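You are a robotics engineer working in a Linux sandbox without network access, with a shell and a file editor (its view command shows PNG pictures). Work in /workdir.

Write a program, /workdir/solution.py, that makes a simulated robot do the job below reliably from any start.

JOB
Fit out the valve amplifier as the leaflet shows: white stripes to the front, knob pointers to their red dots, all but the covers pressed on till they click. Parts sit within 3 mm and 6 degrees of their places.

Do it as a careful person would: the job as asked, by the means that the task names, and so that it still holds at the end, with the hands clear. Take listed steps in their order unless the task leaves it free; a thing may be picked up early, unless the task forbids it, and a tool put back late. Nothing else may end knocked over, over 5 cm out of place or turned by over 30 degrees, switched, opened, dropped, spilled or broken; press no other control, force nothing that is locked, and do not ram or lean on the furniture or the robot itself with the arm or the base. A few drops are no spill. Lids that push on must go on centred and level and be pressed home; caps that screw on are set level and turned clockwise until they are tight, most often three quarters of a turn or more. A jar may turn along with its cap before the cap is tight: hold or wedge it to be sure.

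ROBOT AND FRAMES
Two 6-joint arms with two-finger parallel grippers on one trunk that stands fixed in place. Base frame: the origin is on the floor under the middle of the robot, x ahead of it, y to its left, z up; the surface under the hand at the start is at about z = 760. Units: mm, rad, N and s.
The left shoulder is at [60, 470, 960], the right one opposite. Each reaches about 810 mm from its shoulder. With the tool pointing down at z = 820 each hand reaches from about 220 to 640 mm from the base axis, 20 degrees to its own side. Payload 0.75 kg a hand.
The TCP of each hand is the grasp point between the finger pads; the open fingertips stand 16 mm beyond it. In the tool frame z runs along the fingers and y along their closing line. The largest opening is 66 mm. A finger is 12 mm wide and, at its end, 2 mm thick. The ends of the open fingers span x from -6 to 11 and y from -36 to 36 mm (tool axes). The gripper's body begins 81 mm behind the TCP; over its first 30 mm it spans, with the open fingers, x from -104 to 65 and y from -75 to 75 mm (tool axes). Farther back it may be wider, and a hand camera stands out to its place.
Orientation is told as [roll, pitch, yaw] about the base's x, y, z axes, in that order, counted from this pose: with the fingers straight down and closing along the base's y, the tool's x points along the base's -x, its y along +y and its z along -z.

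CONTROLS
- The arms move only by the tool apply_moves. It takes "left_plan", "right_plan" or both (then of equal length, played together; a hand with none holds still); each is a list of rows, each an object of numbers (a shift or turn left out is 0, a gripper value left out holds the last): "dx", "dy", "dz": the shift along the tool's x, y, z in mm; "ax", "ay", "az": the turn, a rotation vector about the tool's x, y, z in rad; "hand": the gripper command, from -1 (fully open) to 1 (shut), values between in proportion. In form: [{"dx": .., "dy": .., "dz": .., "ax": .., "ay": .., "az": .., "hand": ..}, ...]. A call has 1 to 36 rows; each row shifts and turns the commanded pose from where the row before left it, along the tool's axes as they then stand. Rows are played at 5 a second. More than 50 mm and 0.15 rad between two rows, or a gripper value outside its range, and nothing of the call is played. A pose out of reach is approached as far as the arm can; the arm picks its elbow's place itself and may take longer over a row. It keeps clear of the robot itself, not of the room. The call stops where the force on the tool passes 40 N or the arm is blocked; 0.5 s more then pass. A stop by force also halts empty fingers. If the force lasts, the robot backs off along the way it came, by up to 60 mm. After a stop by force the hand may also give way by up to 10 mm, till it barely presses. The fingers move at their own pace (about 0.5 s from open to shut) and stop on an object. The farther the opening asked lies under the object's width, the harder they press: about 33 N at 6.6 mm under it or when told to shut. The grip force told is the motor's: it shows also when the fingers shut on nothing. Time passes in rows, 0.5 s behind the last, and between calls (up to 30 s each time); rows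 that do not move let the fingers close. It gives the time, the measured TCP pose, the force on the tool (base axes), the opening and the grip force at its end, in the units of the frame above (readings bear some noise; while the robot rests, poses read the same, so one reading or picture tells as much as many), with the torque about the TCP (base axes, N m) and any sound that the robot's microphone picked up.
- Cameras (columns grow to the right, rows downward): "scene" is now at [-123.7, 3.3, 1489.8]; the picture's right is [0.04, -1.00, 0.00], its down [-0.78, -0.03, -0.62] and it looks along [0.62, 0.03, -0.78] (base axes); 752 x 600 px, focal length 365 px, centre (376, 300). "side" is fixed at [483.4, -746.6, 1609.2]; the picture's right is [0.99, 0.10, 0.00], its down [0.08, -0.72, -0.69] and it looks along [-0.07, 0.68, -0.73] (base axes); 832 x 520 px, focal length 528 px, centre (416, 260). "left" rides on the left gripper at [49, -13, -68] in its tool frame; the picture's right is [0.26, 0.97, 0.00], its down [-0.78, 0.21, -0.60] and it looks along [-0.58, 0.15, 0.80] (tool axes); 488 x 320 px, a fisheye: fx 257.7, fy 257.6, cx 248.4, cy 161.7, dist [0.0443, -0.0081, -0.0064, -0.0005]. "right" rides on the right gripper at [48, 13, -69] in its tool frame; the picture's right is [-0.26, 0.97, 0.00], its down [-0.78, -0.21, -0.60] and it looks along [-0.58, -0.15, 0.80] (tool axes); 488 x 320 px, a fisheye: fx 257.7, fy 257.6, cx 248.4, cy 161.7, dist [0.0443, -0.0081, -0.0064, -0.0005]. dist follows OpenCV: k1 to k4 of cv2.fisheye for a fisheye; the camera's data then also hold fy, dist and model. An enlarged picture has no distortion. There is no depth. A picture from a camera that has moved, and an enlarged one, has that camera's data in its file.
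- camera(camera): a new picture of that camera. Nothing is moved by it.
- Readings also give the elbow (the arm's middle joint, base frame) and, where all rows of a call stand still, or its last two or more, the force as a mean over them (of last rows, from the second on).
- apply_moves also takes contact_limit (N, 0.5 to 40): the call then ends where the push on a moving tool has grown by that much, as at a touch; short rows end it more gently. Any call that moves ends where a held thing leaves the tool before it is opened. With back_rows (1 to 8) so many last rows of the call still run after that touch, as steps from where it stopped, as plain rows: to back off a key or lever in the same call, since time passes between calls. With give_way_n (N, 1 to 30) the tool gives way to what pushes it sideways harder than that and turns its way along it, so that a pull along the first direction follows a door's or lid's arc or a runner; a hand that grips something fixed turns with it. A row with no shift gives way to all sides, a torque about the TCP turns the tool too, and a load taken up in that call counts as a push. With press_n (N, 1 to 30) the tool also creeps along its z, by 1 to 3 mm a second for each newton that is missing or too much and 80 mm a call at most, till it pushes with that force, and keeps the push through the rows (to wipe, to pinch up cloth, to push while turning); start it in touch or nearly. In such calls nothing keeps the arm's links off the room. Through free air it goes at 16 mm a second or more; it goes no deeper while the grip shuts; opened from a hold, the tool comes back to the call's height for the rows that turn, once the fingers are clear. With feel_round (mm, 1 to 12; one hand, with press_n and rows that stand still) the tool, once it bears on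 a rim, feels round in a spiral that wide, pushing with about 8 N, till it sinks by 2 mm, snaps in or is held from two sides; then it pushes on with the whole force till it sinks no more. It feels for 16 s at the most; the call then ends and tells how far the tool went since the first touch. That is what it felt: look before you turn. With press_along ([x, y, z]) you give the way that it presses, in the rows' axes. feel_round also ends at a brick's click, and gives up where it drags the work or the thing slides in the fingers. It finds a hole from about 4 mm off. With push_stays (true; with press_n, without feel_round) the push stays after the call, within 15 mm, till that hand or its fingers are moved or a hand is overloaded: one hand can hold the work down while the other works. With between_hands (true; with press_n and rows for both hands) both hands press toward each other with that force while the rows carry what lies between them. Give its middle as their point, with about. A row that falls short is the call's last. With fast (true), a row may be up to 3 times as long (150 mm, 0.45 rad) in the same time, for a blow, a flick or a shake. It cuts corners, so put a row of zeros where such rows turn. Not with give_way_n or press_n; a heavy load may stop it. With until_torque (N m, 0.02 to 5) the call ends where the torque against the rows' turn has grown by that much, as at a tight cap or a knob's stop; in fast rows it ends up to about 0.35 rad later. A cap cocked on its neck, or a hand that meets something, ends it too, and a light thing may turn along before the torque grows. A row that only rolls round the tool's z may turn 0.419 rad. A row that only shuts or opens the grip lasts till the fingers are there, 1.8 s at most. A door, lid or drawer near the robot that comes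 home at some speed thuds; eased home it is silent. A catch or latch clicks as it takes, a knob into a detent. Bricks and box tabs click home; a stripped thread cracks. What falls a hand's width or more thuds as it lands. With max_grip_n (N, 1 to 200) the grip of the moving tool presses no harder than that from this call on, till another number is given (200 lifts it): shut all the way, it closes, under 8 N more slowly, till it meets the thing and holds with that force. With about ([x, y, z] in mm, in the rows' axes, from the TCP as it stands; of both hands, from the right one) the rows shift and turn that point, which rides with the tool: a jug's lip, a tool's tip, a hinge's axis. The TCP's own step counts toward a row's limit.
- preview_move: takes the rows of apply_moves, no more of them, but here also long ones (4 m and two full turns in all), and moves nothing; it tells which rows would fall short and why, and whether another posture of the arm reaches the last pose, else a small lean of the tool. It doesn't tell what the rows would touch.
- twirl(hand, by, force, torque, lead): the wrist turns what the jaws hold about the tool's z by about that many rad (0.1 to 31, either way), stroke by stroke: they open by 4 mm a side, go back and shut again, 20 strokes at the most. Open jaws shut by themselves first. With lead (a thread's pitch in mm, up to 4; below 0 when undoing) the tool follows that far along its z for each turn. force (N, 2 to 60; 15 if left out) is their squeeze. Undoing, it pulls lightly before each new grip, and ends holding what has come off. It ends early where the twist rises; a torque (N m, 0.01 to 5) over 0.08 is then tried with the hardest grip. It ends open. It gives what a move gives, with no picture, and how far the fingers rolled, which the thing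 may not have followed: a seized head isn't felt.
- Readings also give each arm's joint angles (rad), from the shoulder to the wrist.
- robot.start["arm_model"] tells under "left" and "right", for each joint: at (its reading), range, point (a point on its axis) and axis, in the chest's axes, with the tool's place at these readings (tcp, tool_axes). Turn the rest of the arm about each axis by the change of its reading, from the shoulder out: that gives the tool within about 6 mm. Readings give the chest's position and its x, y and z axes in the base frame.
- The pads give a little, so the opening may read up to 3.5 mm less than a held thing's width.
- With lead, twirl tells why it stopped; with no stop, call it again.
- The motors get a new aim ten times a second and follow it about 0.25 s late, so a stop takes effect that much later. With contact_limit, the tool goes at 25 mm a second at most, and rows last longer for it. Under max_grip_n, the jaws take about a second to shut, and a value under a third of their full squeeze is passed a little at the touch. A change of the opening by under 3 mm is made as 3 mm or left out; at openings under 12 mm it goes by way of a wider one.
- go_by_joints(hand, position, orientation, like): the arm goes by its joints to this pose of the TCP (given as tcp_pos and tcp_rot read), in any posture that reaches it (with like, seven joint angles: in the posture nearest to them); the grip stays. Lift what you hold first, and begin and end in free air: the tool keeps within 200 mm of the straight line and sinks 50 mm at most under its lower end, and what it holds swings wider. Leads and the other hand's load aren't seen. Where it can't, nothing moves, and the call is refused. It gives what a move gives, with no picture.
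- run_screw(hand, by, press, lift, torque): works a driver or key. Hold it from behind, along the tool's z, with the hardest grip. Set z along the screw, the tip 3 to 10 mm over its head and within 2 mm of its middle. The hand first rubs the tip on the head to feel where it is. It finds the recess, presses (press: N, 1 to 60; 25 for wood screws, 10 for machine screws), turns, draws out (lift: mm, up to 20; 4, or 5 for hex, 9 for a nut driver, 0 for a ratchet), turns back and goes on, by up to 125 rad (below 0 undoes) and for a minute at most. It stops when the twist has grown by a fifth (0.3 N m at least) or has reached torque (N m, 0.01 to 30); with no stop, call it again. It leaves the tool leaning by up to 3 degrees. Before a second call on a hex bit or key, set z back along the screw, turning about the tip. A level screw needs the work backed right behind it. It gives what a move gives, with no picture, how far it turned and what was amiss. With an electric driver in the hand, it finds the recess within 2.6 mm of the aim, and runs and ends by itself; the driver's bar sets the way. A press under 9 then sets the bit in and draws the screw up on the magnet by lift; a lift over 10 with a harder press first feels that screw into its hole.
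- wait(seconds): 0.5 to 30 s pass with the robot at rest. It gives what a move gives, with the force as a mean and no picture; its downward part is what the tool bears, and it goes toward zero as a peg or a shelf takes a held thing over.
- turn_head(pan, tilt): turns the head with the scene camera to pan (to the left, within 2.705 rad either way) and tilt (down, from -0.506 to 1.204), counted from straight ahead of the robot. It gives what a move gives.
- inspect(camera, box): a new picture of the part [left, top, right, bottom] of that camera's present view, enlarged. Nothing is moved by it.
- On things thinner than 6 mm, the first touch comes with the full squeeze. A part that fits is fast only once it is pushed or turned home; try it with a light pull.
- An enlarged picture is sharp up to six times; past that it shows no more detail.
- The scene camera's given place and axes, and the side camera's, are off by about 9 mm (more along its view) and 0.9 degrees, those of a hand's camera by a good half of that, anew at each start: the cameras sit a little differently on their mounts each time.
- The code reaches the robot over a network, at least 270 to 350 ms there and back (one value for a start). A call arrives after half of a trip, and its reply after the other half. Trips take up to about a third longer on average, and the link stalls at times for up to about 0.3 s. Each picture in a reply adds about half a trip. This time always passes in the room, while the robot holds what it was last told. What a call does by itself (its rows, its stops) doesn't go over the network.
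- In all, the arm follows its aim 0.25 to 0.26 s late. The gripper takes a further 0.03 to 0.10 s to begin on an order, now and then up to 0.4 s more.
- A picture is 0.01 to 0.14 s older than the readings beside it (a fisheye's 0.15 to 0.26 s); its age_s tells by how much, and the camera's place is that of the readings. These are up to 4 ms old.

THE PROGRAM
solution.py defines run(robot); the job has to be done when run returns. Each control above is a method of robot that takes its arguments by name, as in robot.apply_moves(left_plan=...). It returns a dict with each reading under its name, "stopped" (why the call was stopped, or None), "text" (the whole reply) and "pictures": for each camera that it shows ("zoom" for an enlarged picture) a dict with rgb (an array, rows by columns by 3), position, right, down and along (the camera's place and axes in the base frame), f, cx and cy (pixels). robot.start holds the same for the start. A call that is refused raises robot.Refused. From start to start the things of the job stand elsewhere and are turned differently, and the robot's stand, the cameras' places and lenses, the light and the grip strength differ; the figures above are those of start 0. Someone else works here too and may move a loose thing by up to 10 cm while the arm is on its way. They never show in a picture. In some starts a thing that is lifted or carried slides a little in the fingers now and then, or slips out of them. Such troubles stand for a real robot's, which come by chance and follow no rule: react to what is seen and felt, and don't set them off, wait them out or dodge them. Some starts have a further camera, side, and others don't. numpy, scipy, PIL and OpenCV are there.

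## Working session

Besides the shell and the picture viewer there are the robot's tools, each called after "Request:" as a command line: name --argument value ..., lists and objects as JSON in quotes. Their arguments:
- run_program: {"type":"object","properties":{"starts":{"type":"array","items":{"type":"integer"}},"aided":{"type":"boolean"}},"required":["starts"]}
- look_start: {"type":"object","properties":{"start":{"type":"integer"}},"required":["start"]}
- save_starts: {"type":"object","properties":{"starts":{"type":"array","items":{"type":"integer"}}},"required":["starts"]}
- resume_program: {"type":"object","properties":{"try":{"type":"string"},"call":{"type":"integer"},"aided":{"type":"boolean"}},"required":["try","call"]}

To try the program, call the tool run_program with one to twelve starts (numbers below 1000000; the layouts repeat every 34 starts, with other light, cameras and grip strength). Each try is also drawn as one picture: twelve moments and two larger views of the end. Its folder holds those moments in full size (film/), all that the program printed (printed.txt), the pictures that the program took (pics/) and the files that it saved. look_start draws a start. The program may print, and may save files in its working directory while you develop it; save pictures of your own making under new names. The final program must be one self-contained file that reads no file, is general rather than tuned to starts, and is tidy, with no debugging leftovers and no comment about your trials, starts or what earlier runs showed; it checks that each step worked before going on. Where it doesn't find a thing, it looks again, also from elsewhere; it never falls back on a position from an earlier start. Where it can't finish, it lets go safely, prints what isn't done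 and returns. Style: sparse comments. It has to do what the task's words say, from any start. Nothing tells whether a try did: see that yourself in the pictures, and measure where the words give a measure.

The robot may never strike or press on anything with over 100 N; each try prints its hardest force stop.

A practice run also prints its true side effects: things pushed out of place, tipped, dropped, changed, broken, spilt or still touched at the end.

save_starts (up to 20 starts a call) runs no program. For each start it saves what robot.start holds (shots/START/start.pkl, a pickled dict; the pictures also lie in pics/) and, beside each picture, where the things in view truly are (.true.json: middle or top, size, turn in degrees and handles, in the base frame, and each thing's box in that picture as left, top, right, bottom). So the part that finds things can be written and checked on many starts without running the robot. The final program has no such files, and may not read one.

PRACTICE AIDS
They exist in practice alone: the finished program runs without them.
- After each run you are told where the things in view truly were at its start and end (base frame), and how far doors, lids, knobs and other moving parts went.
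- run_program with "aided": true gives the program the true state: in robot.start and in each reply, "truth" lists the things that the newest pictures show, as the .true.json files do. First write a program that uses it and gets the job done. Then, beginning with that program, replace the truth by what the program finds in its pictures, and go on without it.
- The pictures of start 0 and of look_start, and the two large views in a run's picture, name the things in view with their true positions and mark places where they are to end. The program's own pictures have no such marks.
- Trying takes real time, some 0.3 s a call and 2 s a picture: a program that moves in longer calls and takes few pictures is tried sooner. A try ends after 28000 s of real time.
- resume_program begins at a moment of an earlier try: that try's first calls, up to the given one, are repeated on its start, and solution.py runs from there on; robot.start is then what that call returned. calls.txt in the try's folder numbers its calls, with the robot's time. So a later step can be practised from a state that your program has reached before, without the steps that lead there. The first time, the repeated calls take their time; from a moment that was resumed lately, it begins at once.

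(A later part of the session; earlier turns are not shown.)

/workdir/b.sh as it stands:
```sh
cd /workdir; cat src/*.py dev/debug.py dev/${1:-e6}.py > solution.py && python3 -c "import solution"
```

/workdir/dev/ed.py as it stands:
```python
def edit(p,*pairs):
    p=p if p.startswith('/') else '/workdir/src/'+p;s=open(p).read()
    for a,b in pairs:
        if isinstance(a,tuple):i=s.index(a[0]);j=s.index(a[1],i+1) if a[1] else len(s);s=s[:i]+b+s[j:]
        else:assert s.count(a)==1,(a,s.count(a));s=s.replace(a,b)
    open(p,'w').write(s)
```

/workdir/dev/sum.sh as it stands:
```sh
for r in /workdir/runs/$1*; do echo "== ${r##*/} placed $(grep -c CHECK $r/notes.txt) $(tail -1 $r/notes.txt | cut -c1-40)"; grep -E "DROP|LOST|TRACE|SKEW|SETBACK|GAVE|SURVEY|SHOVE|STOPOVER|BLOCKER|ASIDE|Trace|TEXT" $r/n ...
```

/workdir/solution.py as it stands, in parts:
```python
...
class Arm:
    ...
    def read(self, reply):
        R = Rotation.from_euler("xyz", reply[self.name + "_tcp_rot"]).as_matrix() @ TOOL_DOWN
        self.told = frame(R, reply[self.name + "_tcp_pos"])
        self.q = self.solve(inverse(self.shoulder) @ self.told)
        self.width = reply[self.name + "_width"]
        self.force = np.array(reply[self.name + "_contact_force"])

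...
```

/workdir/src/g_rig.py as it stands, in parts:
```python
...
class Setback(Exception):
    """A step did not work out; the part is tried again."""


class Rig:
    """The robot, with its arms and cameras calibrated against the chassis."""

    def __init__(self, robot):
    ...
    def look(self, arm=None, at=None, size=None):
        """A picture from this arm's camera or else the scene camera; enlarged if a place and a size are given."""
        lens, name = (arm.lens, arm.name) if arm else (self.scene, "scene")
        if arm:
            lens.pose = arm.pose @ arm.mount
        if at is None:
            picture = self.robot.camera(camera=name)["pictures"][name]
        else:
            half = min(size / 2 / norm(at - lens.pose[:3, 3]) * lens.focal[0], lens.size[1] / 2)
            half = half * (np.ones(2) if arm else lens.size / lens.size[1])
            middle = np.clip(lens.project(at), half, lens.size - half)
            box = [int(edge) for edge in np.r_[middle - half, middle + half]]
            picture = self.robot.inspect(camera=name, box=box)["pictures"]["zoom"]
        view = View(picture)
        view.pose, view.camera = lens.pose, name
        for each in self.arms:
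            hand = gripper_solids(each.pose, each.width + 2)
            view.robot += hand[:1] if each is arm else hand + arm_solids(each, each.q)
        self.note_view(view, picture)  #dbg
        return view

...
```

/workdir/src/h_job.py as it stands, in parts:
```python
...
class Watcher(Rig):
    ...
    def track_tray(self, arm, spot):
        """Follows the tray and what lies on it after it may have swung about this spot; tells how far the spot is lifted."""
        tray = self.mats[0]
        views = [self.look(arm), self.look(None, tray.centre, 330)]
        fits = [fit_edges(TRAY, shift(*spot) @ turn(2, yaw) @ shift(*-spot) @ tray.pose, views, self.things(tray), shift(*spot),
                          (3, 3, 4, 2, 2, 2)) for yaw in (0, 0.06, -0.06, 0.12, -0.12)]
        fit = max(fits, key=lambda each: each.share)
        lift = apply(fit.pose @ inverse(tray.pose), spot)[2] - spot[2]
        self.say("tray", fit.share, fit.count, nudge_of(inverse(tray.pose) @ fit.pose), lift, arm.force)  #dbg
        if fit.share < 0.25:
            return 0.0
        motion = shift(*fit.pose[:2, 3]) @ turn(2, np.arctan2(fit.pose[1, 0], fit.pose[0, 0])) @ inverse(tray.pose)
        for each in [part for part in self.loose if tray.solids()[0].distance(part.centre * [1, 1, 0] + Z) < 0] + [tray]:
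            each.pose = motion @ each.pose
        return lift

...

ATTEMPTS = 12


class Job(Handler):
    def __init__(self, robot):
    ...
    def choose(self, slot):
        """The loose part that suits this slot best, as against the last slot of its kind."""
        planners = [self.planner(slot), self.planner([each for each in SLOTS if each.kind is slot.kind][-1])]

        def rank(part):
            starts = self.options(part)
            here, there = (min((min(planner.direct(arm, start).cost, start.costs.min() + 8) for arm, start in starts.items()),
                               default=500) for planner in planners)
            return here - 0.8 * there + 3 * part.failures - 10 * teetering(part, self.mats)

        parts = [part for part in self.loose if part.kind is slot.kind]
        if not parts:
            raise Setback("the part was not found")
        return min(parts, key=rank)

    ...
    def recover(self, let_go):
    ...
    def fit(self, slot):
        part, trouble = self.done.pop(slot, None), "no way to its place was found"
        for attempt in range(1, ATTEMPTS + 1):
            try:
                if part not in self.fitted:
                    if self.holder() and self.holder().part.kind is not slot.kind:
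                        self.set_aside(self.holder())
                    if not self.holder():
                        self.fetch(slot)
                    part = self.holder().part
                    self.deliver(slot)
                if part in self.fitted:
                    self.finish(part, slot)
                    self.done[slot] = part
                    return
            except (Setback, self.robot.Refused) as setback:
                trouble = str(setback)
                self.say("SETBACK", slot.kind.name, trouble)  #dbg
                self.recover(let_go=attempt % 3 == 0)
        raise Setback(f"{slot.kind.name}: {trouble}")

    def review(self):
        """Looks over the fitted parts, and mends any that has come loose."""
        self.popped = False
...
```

```bash
cd /workdir && ls runs/038_start1027 | head; ls runs | wc -l; for r in runs/03[1-8]*; do n=$(grep -c wobble $r/notes.txt 2>/dev/null); if [ "${n:-0}" -gt 0 ]; then echo "${r##*/} $n: $(grep ' tray ' $r/notes.txt | sed -E 's/.*tray ([0-9.]+) [0-9]+ \[ *([^]]*)\].*/\1 \2/' | awk '{printf "%s:%s ",$1,$7; if($1>=0.25)s+=$7} END{print " SUM(deg)",s*0.573}')"; fi; done
```

```text
calls.txt
film
film.png
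log.pkl
notes.txt
pics
printed.txt
solution.py
127
035_start344 5: 0.41:16.1 0.46:-5.3 0.45:1.5 0.44:1.8 0.47:-0.1  SUM(deg) 8.022
037_start1023 5: 0.46:5.2 0.38:15.5 0.43:0.1 0.43:3.1 0.45:0.1  SUM(deg) 13.752
038_start1027 7: 0.3:11.6 0.08:-12.6 0.41:-17. 0.41:-15.5 0.16:-0.3 0.32:-0.6 0.33:0.4  SUM(deg) -12.0903
038_start1029 5: 0.43:-0.6 0.43:0. 0.43:0. 0.43:-0. 0.43:-0.1  SUM(deg) -0.4011
038_start1030 5: 0.42:3.8 0.45:1.4 0.44:-0.1 0.42:0.1 0.43:-0.  SUM(deg) 2.9796
```

```bash
cd /workdir && for r in runs/0[12]* runs/030*; do n=$(grep -c wobble $r/notes.txt 2>/dev/null); if [ "${n:-0}" -gt 0 ]; then echo "${r##*/} $n: $(grep ' tray ' $r/notes.txt | sed -E 's/.*tray ([0-9.]+) [0-9]+ \[ *([^]]*)\].*/\1 \2/' | awk '{printf "%s:%s ",$1,$7; if($1>=0.25)s+=$7} END{print " SUM(deg)",s*0.573}')"; fi; done; ls runs | sed 's/_start/ /' | awk '{a[$1]=a[$1]" "$2"("$2%34")"} END{for(k in a)print k,a[k]}' | sort
```

```text
029_start10 10: 0.4:3.5 0.41:1.5 0.43:-0.1 0.4:0.1 0.41:-0. 0.16:13.9 0.12:13.3 0.13:13.2 0.16:15.1 0.15:14.8  SUM(deg) 2.865
029_start23 5: 0.33:14.8 0.37:0.9 0.39:0.7 0.4:0.1 0.39:-0.  SUM(deg) 9.4545
029_start3 5: 0.45:5.8 0.41:14.2 0.45:-0.5 0.45:0.1 0.46:-0.1  SUM(deg) 11.1735
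029_start4 5: 0.42:15.1 0.45:-2.4 0.46:-0.3 0.46:0. 0.46:-0.  SUM(deg) 7.1052
029_start7 5: 0.18:14.2 0.45:0.6 0.22:14.5 0.42:7.5 0.47:0.6  SUM(deg) 4.9851
029_start9 10: 0.41:-0.1 0.42:-0.2 0.41:0. 0.43:0. 0.42:-0. 0.38:6.2 0.4:-0. 0.41:1.8 0.39:-0.6 0.41:-0.  SUM(deg) 4.0683
030_start7 5: 0.11:13.8 0.43:-1.6 0.15:14.2 0.39:11.2 0.47:1.5  SUM(deg) 6.3603
002  1(1)
004  0(0)
005  0(0) 34(0) 68(0)
006  0(0)
007  0(0)
008  0(0) 4(4) 7(7)
009  11(11) 17(17)
010  28(28) 31(31)
011  10(10) 3(3) 32(32)
012  0(0) 3(3)
013  0(0) 10(10) 3(3) 32(32)
014  10(10)
015  23(23) 37(3) 4(4) 44(10) 7(7) 9(9)
016  37(3)
017  4(4)
018  7(7)
019  37(3)
020  7(7)
021  0(0) 1(1) 12(12) 13(13) 2(2) 5(5) 6(6) 8(8)
022  0(0) 13(13)
023  0(0)
024  0(0)
025  0(0) 13(13) 2(2) 5(5) 6(6) 8(8)
026  37(3)
027  9(9)
028  23(23)
029  1(1) 10(10) 14(14) 19(19) 23(23) 25(25) 3(3) 4(4) 7(7) 9(9)
030  113(11) 114(12) 117(15) 118(16) 119(17) 120(18) 14(14) 19(19) 25(25) 7(7)
031  114(12) 117(15) 136(0) 14(14) 141(5) 156(20) 157(21) 158(22) 160(24) 162(26)
034  136(0) 14(14) 202(32) 204(0) 208(4) 221(17) 224(20) 227(23) 228(24) 238(0)
035  136(0) 14(14) 344(4) 355(15) 361(21) 367(27) 368(28) 369(29) 370(30) 373(33)
036  0(0)
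037  1021(1) 1022(2) 1023(3) 1028(8) 136(0) 14(14) 368(28) 369(29) 371(31) 372(32)
038  1025(5) 1026(6) 1027(7) 1029(9) 1030(10) 1031(11) 1033(13) 1036(16) 1037(17) 1038(18)
```

View /workdir/runs/038_start1031/film.png

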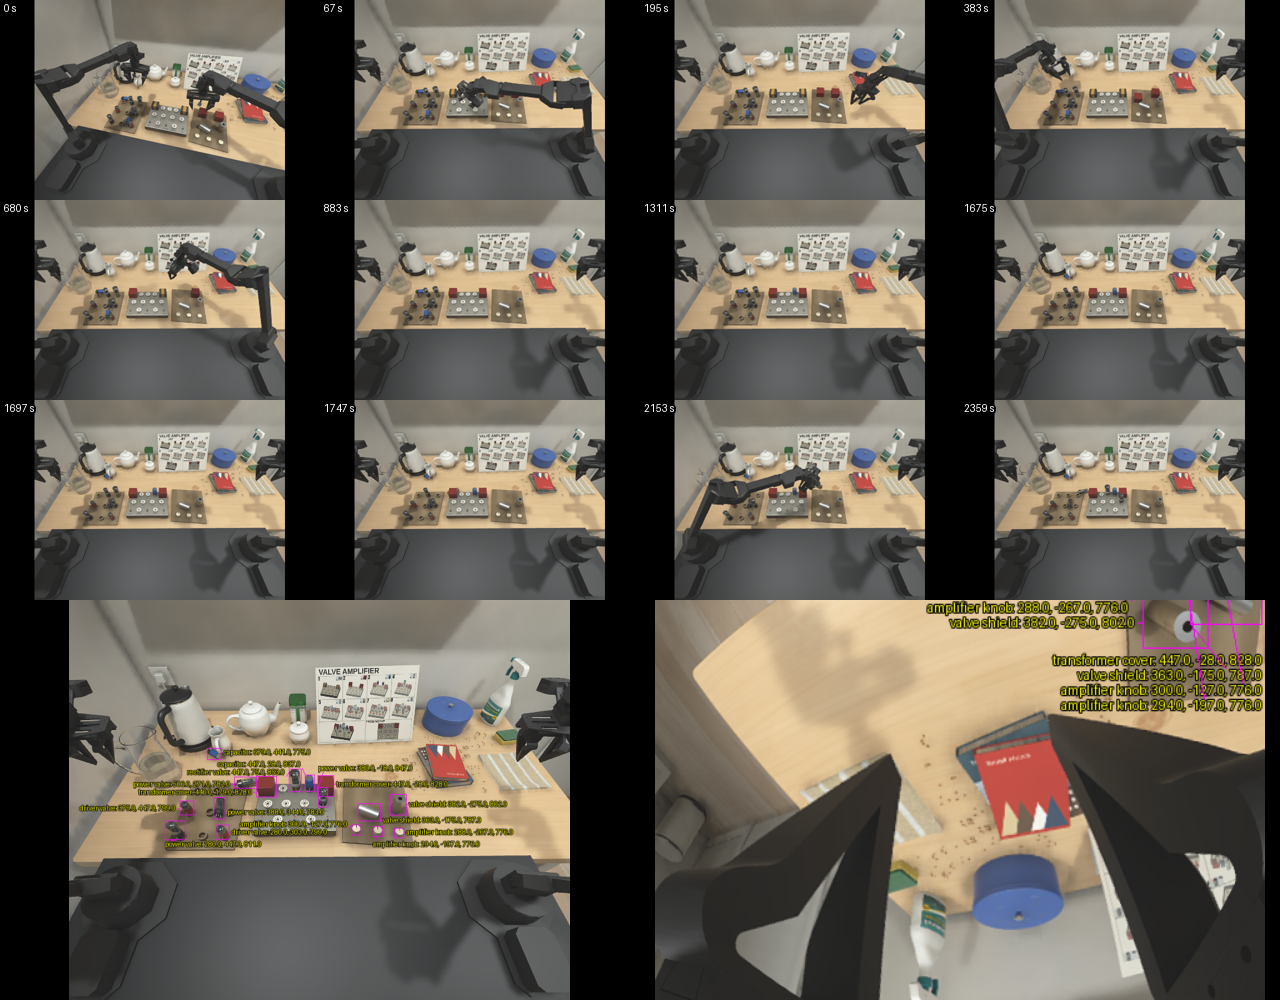

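```bash
cd /workdir && cat > /tmp/e.py <<'EOF'
exec(open('dev/ed.py').read())
edit('h_job.py',
 ("for yaw in (0, 0.06, -0.06, 0.12, -0.12)]", "for yaw in 0.06 * np.arange(-4, 5)]"),
 ("""ATTEMPTS = 12

""", """ATTEMPTS = 12
SEARCHES = 3

"""),
 ("""        part, trouble = self.done.pop(slot, None), "no way to its place was found"
        for attempt in range(1, ATTEMPTS + 1):
""", """        part, trouble, searches = self.done.pop(slot, None), "no way to its place was found", 0
        for attempt in range(1, ATTEMPTS + 1):
"""),
 ("""                self.recover(let_go=attempt % 3 == 0)
""", """                self.recover(let_go=attempt % 3 == 0)
                searches = searches + 1 if isinstance(setback, NotFound) else 0
                if searches == SEARCHES:
                    break
"""),
 ('raise Setback("the part was not found")', 'raise NotFound("the part was not found")'))
edit('g_rig.py',
 ('''    """A step did not work out; the part is tried again."""
''', '''    """A step did not work out; the part is tried again."""


class NotFound(Setback):
    """A whole search has not turned up the part."""
'''),
 ("        view.pose, view.camera = lens.pose, name\n", "        view.pose = lens.pose\n        view.camera = name  #dbg\n"))
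EOF
python3 /tmp/e.py && cat > final.sh <<'EOF'
cd /workdir; cat src/*.py | grep -v '#dbg' > solution.py && python3 -c "import solution"
EOF
sh final.sh; python3 -m pyflakes solution.py 2>&1 | head; awk 'length>130' solution.py | wc -l; wc solution.py; sh b.sh
```

```text
python3.13: No module named pyflakes
4
  2385  14243 116122 solution.py
```

Request:
run_program --starts '[2040,2041,2042,2043,2044,2045,2046,2047,2048,2049]'

```text
start 2040: the program ran to its end; ended at 2020 s after 1250 calls; force stops 0; side effects: none; picture: runs/039_start2040/film.png
truly, at the start (base frame, mm): transformer cover middle [468.0, -145.0, 792.0], turned -88.0 degrees; transformer cover middle [473.0, -255.0, 792.0], turned -88.0 degrees; power valve middle [276.0, 414.0, 811.0], turned -82.0 degrees; power valve middle [379.0, 355.0, 811.0], turned -82.0 degrees; power valve middle [389.0, 284.0, 811.0], turned -82.0 degrees; power valve middle [473.0, 368.0, 811.0], turned -82.0 degrees; driver valve middle [295.0, 271.0, 799.0], turned -82.0 degrees; driver valve middle [370.0, 427.0, 799.0], turned -82.0 degrees; rectifier valve middle [483.0, 297.0, 817.0], turned -82.0 degrees; capacitor middle [251.0, 337.0, 783.0], turned -51.0 degrees; capacitor middle [320.0, 346.0, 783.0], turned 100.0 degrees; valve shield middle [362.0, -170.0, 786.0], turned -157.0 degrees; valve shield middle [373.0, -318.0, 786.0], turned 60.0 degrees; amplifier knob middle [296.0, -140.0, 776.0], turned -107.0 degrees; amplifier knob middle [286.0, -208.0, 776.0], turned -88.0 degrees; amplifier knob middle [289.0, -278.0, 776.0], turned -88.0 degrees
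truly, at the end (base frame, mm): transformer cover middle [446.0, 179.0, 828.0], turned 0.0 degrees; transformer cover middle [447.0, -28.0, 828.0], turned -180.0 degrees; power valve middle [380.0, 168.0, 847.0], turned -90.0 degrees; power valve middle [380.0, -18.0, 847.0], turned -90.0 degrees; power valve middle [380.0, 44.0, 847.0], turned -91.0 degrees; power valve middle [380.0, 106.0, 847.0], turned -89.0 degrees; driver valve middle [316.0, 22.0, 835.0], turned -90.0 degrees; driver valve middle [316.0, 128.0, 835.0], turned -90.0 degrees; rectifier valve middle [447.0, 75.0, 853.0], turned -90.0 degrees; capacitor middle [447.0, 28.0, 837.0], turned -89.0 degrees; capacitor middle [447.0, 122.0, 837.0], turned -90.0 degrees; valve shield middle [316.0, 128.0, 838.0], turned -163.0 degrees; valve shield middle [316.0, 22.0, 838.0], turned 177.0 degrees; amplifier knob middle [314.0, 183.0, 816.0], turned -89.0 degrees; amplifier knob middle [314.0, -33.0, 816.0], turned -91.0 degrees; amplifier knob middle [314.0, 75.0, 816.0], turned -91.0 degrees

start 2041: the program ran to its end; ended at 2114 s after 1319 calls; force stops 0; side effects: none; picture: runs/039_start2041/film.png
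truly, at the start (base frame, mm): transformer cover middle [470.0, -155.0, 792.0], turned -90.0 degrees; transformer cover middle [464.0, -254.0, 792.0], turned -1.0 degrees; power valve middle [307.0, 454.0, 811.0], turned -94.0 degrees; power valve middle [424.0, 363.0, 782.0], turned -17.0 degrees; power valve middle [393.0, 304.0, 811.0], turned -94.0 degrees; power valve middle [492.0, 370.0, 811.0], turned -94.0 degrees; driver valve middle [298.0, 310.0, 799.0], turned -94.0 degrees; driver valve middle [402.0, 448.0, 799.0], turned -94.0 degrees; rectifier valve middle [488.0, 298.0, 817.0], turned -94.0 degrees; capacitor middle [303.0, 420.0, 783.0], turned -72.0 degrees; capacitor middle [458.0, 435.0, 783.0], turned 66.0 degrees; valve shield middle [231.0, -132.0, 785.0], turned -174.0 degrees; valve shield middle [357.0, -303.0, 786.0], turned 11.0 degrees; amplifier knob middle [285.0, -140.0, 776.0], turned -90.0 degrees; amplifier knob middle [285.0, -210.0, 776.0], turned -90.0 degrees; amplifier knob middle [285.0, -280.0, 776.0], turned -90.0 degrees
truly, at the end (base frame, mm): transformer cover middle [446.0, 178.0, 828.0], turned -90.0 degrees; transformer cover middle [446.0, -28.0, 828.0], turned -90.0 degrees; power valve middle [380.0, 106.0, 847.0], turned -90.0 degrees; power valve middle [380.0, 168.0, 847.0], turned -90.0 degrees; power valve middle [380.0, 44.0, 847.0], turned -91.0 degrees; power valve middle [380.0, -18.0, 847.0], turned -88.0 degrees; driver valve middle [316.0, 22.0, 835.0], turned -89.0 degrees; driver valve middle [316.0, 128.0, 835.0], turned -91.0 degrees; rectifier valve middle [447.0, 75.0, 853.0], turned -90.0 degrees; capacitor middle [447.0, 122.0, 837.0], turned -91.0 degrees; capacitor middle [447.0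, 28.0, 837.0], turned -89.0 degrees; valve shield middle [316.0, 22.0, 838.0], turned 91.0 degrees; valve shield middle [316.0, 128.0, 838.0], turned -105.0 degrees; amplifier knob middle [314.0, 183.0, 816.0], turned -90.0 degrees; amplifier knob middle [314.0, -33.0, 816.0], turned -89.0 degrees; amplifier knob middle [314.0, 75.0, 816.0], turned -91.0 degrees

start 2042: the program ran to its end; ended at 2309 s after 1435 calls; force stops 0; side effects: none; picture: runs/039_start2042/film.png
truly, at the start (base frame, mm): transformer cover middle [584.0, -256.0, 792.0], turned -93.0 degrees; transformer cover middle [578.0, -366.0, 792.0], turned -93.0 degrees; power valve middle [393.0, 343.0, 811.0], turned -94.0 degrees; power valve middle [484.0, 265.0, 811.0], turned -94.0 degrees; power valve middle [479.0, 194.0, 811.0], turned -94.0 degrees; power valve middle [578.0, 259.0, 811.0], turned -94.0 degrees; driver valve middle [384.0, 200.0, 799.0], turned -94.0 degrees; driver valve middle [488.0, 337.0, 799.0], turned -94.0 degrees; rectifier valve middle [574.0, 188.0, 817.0], turned -94.0 degrees; capacitor middle [543.0, 334.0, 783.0], turned 137.0 degrees; capacitor middle [444.0, 335.0, 783.0], turned -9.0 degrees; valve shield middle [452.0, -218.0, 786.0], turned -68.0 degrees; valve shield middle [480.0, -297.0, 786.0], turned 11.0 degrees; amplifier knob middle [400.0, -230.0, 776.0], turned -93.0 degrees; amplifier knob middle [378.0, -303.0, 776.0], turned 92.0 degrees; amplifier knob middle [392.0, -370.0, 776.0], turned -93.0 degrees
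truly, at the end (base frame, mm): transformer cover middle [547.0, -128.0, 828.0], turned -90.0 degrees; transformer cover middle [547.0, 78.0, 828.0], turned 90.0 degrees; power valve middle [480.0, -56.0, 847.0], turned -90.0 degrees; power valve middle [480.0, 6.0, 847.0], turned -90.0 degrees; power valve middle [480.0, 68.0, 847.0], turned -91.0 degrees; power valve middle [480.0, -118.0, 847.0], turned -91.0 degrees; driver valve middle [416.0, -78.0, 835.0], turned -90.0 degrees; driver valve middle [416.0, 28.0, 835.0], turned -90.0 degrees; rectifier valve middle [547.0, -25.0, 853.0], turned -90.0 degrees; capacitor middle [547.0, -72.0, 837.0], turned -90.0 degrees; capacitor middle [547.0, 22.0, 837.0], turned -89.0 degrees; valve shield middle [416.0, 28.0, 838.0], turned -120.0 degrees; valve shield middle [416.0, -78.0, 838.0], turned -105.0 degrees; amplifier knob middle [414.0, 83.0, 816.0], turned -91.0 degrees; amplifier knob middle [414.0, -25.0, 816.0], turned -90.0 degrees; amplifier knob middle [414.0, -133.0, 816.0], turned -90.0 degrees

start 2043: the program ran to its end; ended at 2147 s after 1270 calls; force stops 0; side effects: none; picture: runs/039_start2043/film.png
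truly, at the start (base frame, mm): transformer cover middle [474.0, -333.0, 792.0], turned -105.0 degrees; transformer cover middle [474.0, -424.0, 792.0], turned -89.0 degrees; power valve middle [286.0, 266.0, 811.0], turned -87.0 degrees; power valve middle [368.0, 190.0, 811.0], turned -65.0 degrees; power valve middle [387.0, 126.0, 811.0], turned -87.0 degrees; power valve middle [479.0, 202.0, 811.0], turned -87.0 degrees; driver valve middle [292.0, 122.0, 799.0], turned -87.0 degrees; driver valve middle [381.0, 270.0, 799.0], turned -87.0 degrees; rectifier valve middle [482.0, 130.0, 817.0], turned -87.0 degrees; capacitor middle [259.0, 171.0, 783.0], turned -132.0 degrees; capacitor middle [505.0, 280.0, 783.0], turned -160.0 degrees; valve shield middle [387.0, -263.0, 786.0], turned -110.0 degrees; valve shield middle [366.0, -483.0, 786.0], turned 0.0 degrees; amplifier knob middle [287.0, -301.0, 776.0], turned -89.0 degrees; amplifier knob middle [270.0, -351.0, 776.0], turned -66.0 degrees; amplifier knob middle [289.0, -441.0, 776.0], turned -89.0 degrees
truly, at the end (base frame, mm): transformer cover middle [447.0, 29.0, 828.0], turned 180.0 degrees; transformer cover middle [447.0, -178.0, 828.0], turned -90.0 degrees; power valve middle [380.0, -44.0, 847.0], turned -90.0 degrees; power valve middle [380.0, 18.0, 847.0], turned -90.0 degrees; power valve middle [380.0, -168.0, 847.0], turned -90.0 degrees; power valve middle [380.0, -106.0, 847.0], turned -90.0 degrees; driver valve middle [316.0, -128.0, 835.0], turned -89.0 degrees; driver valve middle [316.0, -22.0, 835.0], turned -91.0 degrees; rectifier valve middle [447.0, -75.0, 853.0], turned -90.0 degrees; capacitor middle [447.0, -122.0, 837.0], turned -90.0 degrees; capacitor middle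 [447.0, -28.0, 837.0], turned -90.0 degrees; valve shield middle [316.0, -128.0, 838.0], turned -132.0 degrees; valve shield middle [316.0, -22.0, 838.0], turned 60.0 degrees; amplifier knob middle [314.0, 33.0, 816.0], turned -91.0 degrees; amplifier knob middle [314.0, -183.0, 816.0], turned -89.0 degrees; amplifier knob middle [314.0, -75.0, 816.0], turned -88.0 degrees

start 2044: the program ran to its end; ended at 2173 s after 1281 calls; force stops 0; side effects: none; picture: runs/039_start2044/film.png
truly, at the start (base frame, mm): transformer cover middle [531.0, -219.0, 792.0], turned -31.0 degrees; transformer cover middle [520.0, -315.0, 792.0], turned -90.0 degrees; power valve middle [335.0, 389.0, 811.0], turned -90.0 degrees; power valve middle [438.0, 300.0, 813.0], turned 72.0 degrees; power valve middle [430.0, 244.0, 811.0], turned -90.0 degrees; power valve middle [525.0, 316.0, 811.0], turned -90.0 degrees; driver valve middle [335.0, 245.0, 799.0], turned -90.0 degrees; driver valve middle [430.0, 388.0, 799.0], turned -90.0 degrees; rectifier valve middle [525.0, 244.0, 817.0], turned -90.0 degrees; capacitor middle [378.0, 312.0, 783.0], turned -110.0 degrees; capacitor middle [486.0, 402.0, 783.0], turned 20.0 degrees; valve shield middle [432.0, -146.0, 787.0], turned 80.0 degrees; valve shield middle [434.0, -260.0, 786.0], turned -61.0 degrees; amplifier knob middle [335.0, -190.0, 776.0], turned -90.0 degrees; amplifier knob middle [335.0, -260.0, 776.0], turned -90.0 degrees; amplifier knob middle [351.0, -342.0, 776.0], turned 44.0 degrees
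truly, at the end (base frame, mm): transformer cover middle [497.0, 129.0, 828.0], turned 180.0 degrees; transformer cover middle [497.0, -78.0, 828.0], turned 0.0 degrees; power valve middle [430.0, -6.0, 847.0], turned -90.0 degrees; power valve middle [430.0, 118.0, 847.0], turned -90.0 degrees; power valve middle [430.0, 56.0, 847.0], turned -91.0 degrees; power valve middle [430.0, -68.0, 847.0], turned -89.0 degrees; driver valve middle [366.0, -28.0, 835.0], turned -90.0 degrees; driver valve middle [366.0, 78.0, 835.0], turned -90.0 degrees; rectifier valve middle [497.0, 25.0, 853.0], turned -89.0 degrees; capacitor middle [497.0, -22.0, 837.0], turned -89.0 degrees; capacitor middle [497.0, 72.0, 837.0], turned -89.0 degrees; valve shield middle [366.0, -28.0, 838.0], turned -104.0 degrees; valve shield middle [366.0, 78.0, 838.0], turned -102.0 degrees; amplifier knob middle [364.0, 25.0, 816.0], turned -89.0 degrees; amplifier knob middle [364.0, -83.0, 816.0], turned -89.0 degrees; amplifier knob middle [364.0, 133.0, 816.0], turned -90.0 degrees

start 2045: the program ran to its end; ended at 1933 s after 1179 calls; force stops 0; side effects: none; picture: runs/039_start2045/film.png
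truly, at the start (base frame, mm): transformer cover middle [573.0, -313.0, 792.0], turned -92.0 degrees; transformer cover middle [569.0, -423.0, 792.0], turned -92.0 degrees; power valve middle [381.0, 285.0, 811.0], turned -90.0 degrees; power valve middle [477.0, 214.0, 811.0], turned -90.0 degrees; power valve middle [477.0, 142.0, 811.0], turned -90.0 degrees; power valve middle [552.0, 246.0, 783.0], turned 101.0 degrees; driver valve middle [367.0, 171.0, 783.0], turned 123.0 degrees; driver valve middle [476.0, 286.0, 799.0], turned -90.0 degrees; rectifier valve middle [572.0, 143.0, 817.0], turned -90.0 degrees; capacitor middle [382.0, 213.0, 801.0], turned -90.0 degrees; capacitor middle [571.0, 287.0, 801.0], turned -90.0 degrees; valve shield middle [425.0, -448.0, 786.0], turned 67.0 degrees; valve shield middle [498.0, -402.0, 786.0], turned 13.0 degrees; amplifier knob middle [380.0, -278.0, 776.0], turned -68.0 degrees; amplifier knob middle [386.0, -362.0, 776.0], turned -92.0 degrees; amplifier knob middle [366.0, -415.0, 776.0], turned -31.0 degrees
truly, at the end (base frame, mm): transformer cover middle [547.0, 29.0, 828.0], turned 1.0 degrees; transformer cover middle [547.0, -178.0, 828.0], turned -90.0 degrees; power valve middle [480.0, -106.0, 847.0], turned -90.0 degrees; power valve middle [480.0, -44.0, 847.0], turned -91.0 degrees; power valve middle [480.0, 18.0, 847.0], turned -90.0 degrees; power valve middle [480.0, -168.0, 847.0], turned -91.0 degrees; driver valve middle [416.0, -128.0, 835.0], turned -90.0 degrees; driver valve middle [416.0, -22.0, 835.0], turned -90.0 degrees; rectifier valve middle [547.0, -75.0, 853.0], turned -90.0 degrees; capacitor middle [547.0, -122.0, 837.0], turned -90.0 degrees; capacitor middle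 [547.0, -28.0, 837.0], turned -91.0 degrees; valve shield middle [416.0, -128.0, 838.0], turned 173.0 degrees; valve shield middle [416.0, -22.0, 838.0], turned -63.0 degrees; amplifier knob middle [414.0, -75.0, 816.0], turned -88.0 degrees; amplifier knob middle [414.0, 33.0, 816.0], turned -90.0 degrees; amplifier knob middle [414.0, -183.0, 816.0], turned -90.0 degrees

start 2046: the program ran to its end; ended at 2233 s after 1366 calls; force stops 0; side effects: none; picture: runs/039_start2046/film.png
truly, at the start (base frame, mm): transformer cover middle [470.0, -205.0, 792.0], turned -90.0 degrees; transformer cover middle [456.0, -303.0, 792.0], turned 85.0 degrees; power valve middle [293.0, 366.0, 811.0], turned -87.0 degrees; power valve middle [348.0, 320.0, 783.0], turned 147.0 degrees; power valve middle [395.0, 226.0, 811.0], turned -87.0 degrees; power valve middle [486.0, 303.0, 811.0], turned -87.0 degrees; driver valve middle [300.0, 222.0, 799.0], turned -87.0 degrees; driver valve middle [387.0, 370.0, 799.0], turned -87.0 degrees; rectifier valve middle [490.0, 231.0, 817.0], turned -87.0 degrees; capacitor middle [342.0, 363.0, 783.0], turned -42.0 degrees; capacitor middle [453.0, 365.0, 783.0], turned 4.0 degrees; valve shield middle [374.0, -238.0, 786.0], turned 32.0 degrees; valve shield middle [380.0, -330.0, 802.0], turned -90.0 degrees; amplifier knob middle [285.0, -190.0, 776.0], turned -90.0 degrees; amplifier knob middle [289.0, -242.0, 776.0], turned -99.0 degrees; amplifier knob middle [285.0, -330.0, 776.0], turned -90.0 degrees
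truly, at the end (base frame, mm): transformer cover middle [447.0, -78.0, 828.0], turned -180.0 degrees; transformer cover middle [447.0, 129.0, 828.0], turned 0.0 degrees; power valve middle [380.0, 56.0, 847.0], turned -90.0 degrees; power valve middle [380.0, 118.0, 847.0], turned -90.0 degrees; power valve middle [380.0, -6.0, 847.0], turned -90.0 degrees; power valve middle [380.0, -68.0, 847.0], turned -90.0 degrees; driver valve middle [316.0, -28.0, 835.0], turned -90.0 degrees; driver valve middle [316.0, 78.0, 835.0], turned -90.0 degrees; rectifier valve middle [447.0, 25.0, 853.0], turned -89.0 degrees; capacitor middle [447.0, 72.0, 837.0], turned -90.0 degrees; capacitor middle [447.0, -22.0, 837.0], turned -90.0 degrees; valve shield middle [316.0, 78.0, 838.0], turned 33.0 degrees; valve shield middle [316.0, -28.0, 838.0], turned -90.0 degrees; amplifier knob middle [314.0, -83.0, 816.0], turned -89.0 degrees; amplifier knob middle [314.0, 133.0, 816.0], turned -91.0 degrees; amplifier knob middle [314.0, 25.0, 816.0], turned -92.0 degrees

start 2047: the program ran to its end; ended at 2938 s after 1623 calls; force stops 0; side effects: none; picture: runs/039_start2047/film.png
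truly, at the start (base frame, mm): transformer cover middle [574.0, -189.0, 792.0], turned -87.0 degrees; transformer cover middle [580.0, -299.0, 792.0], turned -87.0 degrees; power valve middle [393.0, 392.0, 811.0], turned -93.0 degrees; power valve middle [484.0, 315.0, 811.0], turned -93.0 degrees; power valve middle [479.0, 243.0, 811.0], turned -93.0 degrees; power valve middle [578.0, 309.0, 811.0], turned -93.0 degrees; driver valve middle [423.0, 186.0, 775.0], turned -62.0 degrees; driver valve middle [488.0, 387.0, 799.0], turned -93.0 degrees; rectifier valve middle [560.0, 224.0, 817.0], turned 112.0 degrees; capacitor middle [417.0, 298.0, 783.0], turned -7.0 degrees; capacitor middle [536.0, 303.0, 783.0], turned 7.0 degrees; valve shield middle [474.0, -193.0, 786.0], turned -131.0 degrees; valve shield middle [513.0, -348.0, 786.0], turned 156.0 degrees; amplifier knob middle [388.0, -184.0, 776.0], turned -87.0 degrees; amplifier knob middle [402.0, -247.0, 776.0], turned -135.0 degrees; amplifier knob middle [396.0, -323.0, 776.0], turned -87.0 degrees
truly, at the end (base frame, mm): transformer cover middle [547.0, -78.0, 828.0], turned 0.0 degrees; transformer cover middle [547.0, 128.0, 828.0], turned -90.0 degrees; power valve middle [480.0, 56.0, 847.0], turned -91.0 degrees; power valve middle [480.0, -68.0, 847.0], turned -90.0 degrees; power valve middle [480.0, -6.0, 847.0], turned -90.0 degrees; power valve middle [480.0, 118.0, 847.0], turned -90.0 degrees; driver valve middle [416.0, -28.0, 835.0], turned -89.0 degrees; driver valve middle [416.0, 78.0, 835.0], turned -90.0 degrees; rectifier valve middle [547.0, 25.0, 853.0], turned -89.0 degrees; capacitor middle [547.0, -22.0, 837.0], turned -90.0 degrees; capacitor middle [547.0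, 72.0, 837.0], turned -90.0 degrees; valve shield middle [416.0, -28.0, 838.0], turned -117.0 degrees; valve shield middle [416.0, 78.0, 838.0], turned -101.0 degrees; amplifier knob middle [414.0, 25.0, 816.0], turned -91.0 degrees; amplifier knob middle [414.0, 133.0, 816.0], turned -90.0 degrees; amplifier knob middle [414.0, -83.0, 816.0], turned -90.0 degrees

start 2048: the program ran to its end; ended at 1945 s after 1224 calls; force stops 0; side effects: none; picture: runs/039_start2048/film.png
truly, at the start (base frame, mm): transformer cover middle [516.0, -193.0, 792.0], turned -88.0 degrees; transformer cover middle [519.0, -303.0, 792.0], turned -88.0 degrees; power valve middle [330.0, 384.0, 811.0], turned -88.0 degrees; power valve middle [428.0, 316.0, 811.0], turned -88.0 degrees; power valve middle [430.0, 244.0, 811.0], turned -88.0 degrees; power valve middle [522.0, 319.0, 811.0], turned -88.0 degrees; driver valve middle [335.0, 241.0, 799.0], turned -88.0 degrees; driver valve middle [425.0, 388.0, 799.0], turned -88.0 degrees; rectifier valve middle [525.0, 247.0, 817.0], turned -88.0 degrees; capacitor middle [380.0, 318.0, 783.0], turned 52.0 degrees; capacitor middle [546.0, 375.0, 783.0], turned 113.0 degrees; valve shield middle [394.0, -231.0, 786.0], turned -34.0 degrees; valve shield middle [412.0, -298.0, 786.0], turned -10.0 degrees; amplifier knob middle [315.0, -182.0, 776.0], turned -92.0 degrees; amplifier knob middle [332.0, -254.0, 776.0], turned -88.0 degrees; amplifier knob middle [334.0, -324.0, 776.0], turned -88.0 degrees
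truly, at the end (base frame, mm): transformer cover middle [496.0, 129.0, 828.0], turned 0.0 degrees; transformer cover middle [497.0, -78.0, 828.0], turned 90.0 degrees; power valve middle [430.0, -6.0, 847.0], turned -90.0 degrees; power valve middle [430.0, 118.0, 847.0], turned -89.0 degrees; power valve middle [430.0, 56.0, 847.0], turned -91.0 degrees; power valve middle [430.0, -68.0, 847.0], turned -89.0 degrees; driver valve middle [366.0, 78.0, 835.0], turned -90.0 degrees; driver valve middle [366.0, -28.0, 835.0], turned -90.0 degrees; rectifier valve middle [497.0, 25.0, 853.0], turned -90.0 degrees; capacitor middle [497.0, -22.0, 837.0], turned -90.0 degrees; capacitor middle [497.0, 72.0, 837.0], turned -90.0 degrees; valve shield middle [366.0, -28.0, 838.0], turned -93.0 degrees; valve shield middle [366.0, 78.0, 838.0], turned -79.0 degrees; amplifier knob middle [364.0, 133.0, 816.0], turned -89.0 degrees; amplifier knob middle [364.0, -83.0, 816.0], turned -89.0 degrees; amplifier knob middle [364.0, 25.0, 816.0], turned -91.0 degrees

start 2049: the program ran to its end; ended at 2108 s after 1262 calls; force stops 0; side effects: none; picture: runs/039_start2049/film.png
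truly, at the start (base frame, mm): transformer cover middle [469.0, -205.0, 792.0], turned -92.0 degrees; transformer cover middle [454.0, -295.0, 792.0], turned -56.0 degrees; power valve middle [295.0, 365.0, 811.0], turned -88.0 degrees; power valve middle [393.0, 296.0, 811.0], turned -88.0 degrees; power valve middle [395.0, 224.0, 811.0], turned -88.0 degrees; power valve middle [493.0, 316.0, 813.0], turned -155.0 degrees; driver valve middle [300.0, 221.0, 799.0], turned -88.0 degrees; driver valve middle [390.0, 368.0, 799.0], turned -88.0 degrees; rectifier valve middle [490.0, 227.0, 817.0], turned -88.0 degrees; capacitor middle [316.0, 278.0, 801.0], turned -101.0 degrees; capacitor middle [443.0, 298.0, 783.0], turned -23.0 degrees; valve shield middle [354.0, -245.0, 787.0], turned -131.0 degrees; valve shield middle [373.0, -361.0, 787.0], turned 95.0 degrees; amplifier knob middle [285.0, -185.0, 776.0], turned -92.0 degrees; amplifier knob middle [283.0, -255.0, 776.0], turned -92.0 degrees; amplifier knob middle [281.0, -325.0, 776.0], turned -92.0 degrees
truly, at the end (base frame, mm): transformer cover middle [446.0, -78.0, 828.0], turned -180.0 degrees; transformer cover middle [447.0, 128.0, 828.0], turned -90.0 degrees; power valve middle [380.0, -6.0, 847.0], turned -89.0 degrees; power valve middle [380.0, 118.0, 847.0], turned -90.0 degrees; power valve middle [380.0, -68.0, 847.0], turned -90.0 degrees; power valve middle [380.0, 56.0, 847.0], turned -91.0 degrees; driver valve middle [316.0, 78.0, 835.0], turned -90.0 degrees; driver valve middle [316.0, -28.0, 835.0], turned -91.0 degrees; rectifier valve middle [447.0, 25.0, 853.0], turned -90.0 degrees; capacitor middle [447.0, -22.0, 837.0], turned -89.0 degrees; capacitor middle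 [447.0, 72.0, 837.0], turned -89.0 degrees; valve shield middle [316.0, -28.0, 838.0], turned 166.0 degrees; valve shield middle [316.0, 78.0, 838.0], turned -126.0 degrees; amplifier knob middle [314.0, 133.0, 816.0], turned -90.0 degrees; amplifier knob middle [314.0, 25.0, 816.0], turned -91.0 degrees; amplifier knob middle [314.0, -83.0, 816.0], turned -90.0 degrees
```

```bash
cd /workdir; sh dev/sum.sh 039 130 10 | grep -v "SURVEY missing min"; for r in runs/039*; do echo "${r##*/} snaps $(grep -c 'heard: snap' $r/notes.txt) thud $(grep -c thud $r/notes.txt) pop $(grep -c 'pop' $r/notes.txt) unclicked $(grep CHECK $r/notes.txt | grep -v cover | grep -cE '(True|False) False')"; done
```

```text
== 039_start2040 placed 21 [2012|118] FINAL valve shield False [ 0.
[306|56] ASIDE valve shield [ 3.6 -350.7 75.9] 0
== 039_start2041 placed 19 [2106|127] FINAL valve shield False [ 0.
[296|67] ASIDE valve shield [ -23.6 -212.8 8. ] 0
== 039_start2042 placed 22 [2302|132] FINAL valve shield False [ 0.
[248|54] SETBACK transformer cover the part is no longer there
[296|56] TRACE [ 122. -352. 15.] missing transformer cover last driver valve [ 7.6 362.1 39.5] 0.34
[330|59] TRACE [ 34. -352. 15.] missing last transformer cover [ 39.3 -348.7 33. ] 0.59
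[354|60] SETBACK transformer cover the part is not where the hand took it
[374|62] ASIDE transformer cover [ 81.1 -332.3 8.3] 0
[388|64] ASIDE transformer cover [ 81.1 -332.3 8.3] 0
[395|64] TEXT appl stopped in row 7 (right hand): the force on the tool changed by as much as was asked; the commanded pose now l
[446|66] TRACE [ 26. -352. 15.] missing transformer cover last driver valve [ 7.6 362.1 39.5] 0.34
[486|69] TRACE [ 130. -344. 15.] missing last transformer cover [ 84.2 -331.3 32.8] 0.57
== 039_start2043 placed 20 [2138|122] FINAL valve shield False [ 0.
[306|56] ASIDE valve shield [ 11.4 -214.7 26.5] 0
[1668|108] SETBACK amplifier knob the part is no longer there
[1713|109] TRACE [-110. -272. 15.] missing amplifier knob last valve shield [ 8.2 -248.3 26.2] 0.4
[1751|111] TRACE [-102. -328. 15.] missing last amplifier knob [-102.9 -329.5 16.4] 0.7
== 039_start2044 placed 19 [2163|119] FINAL valve shield False [ 0.
[1509|104] STOPOVER 13.09 31.07 [-132. 0. 0.]
== 039_start2045 placed 20 [1925|107] FINAL valve shield False [-0.
[355|59] TRACE [ 98. -240. 15.] missing valve shield last driver valve [-112.7 245.5 23. ] 0.31
[391|61] TRACE [ -70. -368. 15.] missing last valve shield [ -80.4 -363.2 26.7] 0.56
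== 039_start2046 placed 19 [2224|138] FINAL valve shield False [ 0.
[700|82] BLOCKER power valve [-32. 295.1 22.9]
[738|85] ASIDE power valve [ 48.4 315.9 23.7] 0
[1575|119] STOPOVER 14.38 inf [-132. -100. 0.]
== 039_start2047 placed 19 [2928|174] FINAL valve shield False [ 0.
[672|79] BLOCKER power valve [ 97.8 284.2 51.7]
[709|82] ASIDE power valve [-91.8 294.9 9.5] 11
[1229|97] TRACE [114. 352. 15.] missing driver valve last power valve [-112.9 255.2 52. ] 0.39
[1273|100] TRACE [-126. 160. 15.] missing driver valve last power valve [-112.9 255.2 52. ] 0.39
[1316|102] TRACE [-158. 288. 15.] missing driver valve last power valve [-112.9 255.2 52. ] 0.39
[1354|103] TRACE [130. 216. 15.] missing driver valve last power valve [-112.9 255.2 52. ] 0.39
[1529|122] TEXT appl stopped in row 5 (left hand): the force on the tool changed by as much as was asked; the commanded pose now l
[1536|122] SETBACK power valve the grasp failed
== 039_start2048 placed 20 [1936|104] FINAL valve shield False [ 0.
== 039_start2049 placed 20 [2099|140] FINAL valve shield False [ 0.
[603|85] BLOCKER power valve [ 11.9 271.7 51.9]
[650|88] ASIDE power valve [-83. 269.2 9. ] 11
039_start2040 snaps 14 thud 0 pop 0 unclicked 5
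039_start2041 snaps 14 thud 0 pop 0 unclicked 3
039_start2042 snaps 14 thud 0 pop 0 unclicked 6
039_start2043 snaps 14 thud 0 pop 0 unclicked 4
039_start2044 snaps 14 thud 0 pop 0 unclicked 3
039_start2045 snaps 14 thud 0 pop 0 unclicked 4
039_start2046 snaps 14 thud 0 pop 0 unclicked 3
039_start2047 snaps 14 thud 0 pop 0 unclicked 3
039_start2048 snaps 14 thud 0 pop 0 unclicked 4
039_start2049 snaps 14 thud 0 pop 0 unclicked 4
```

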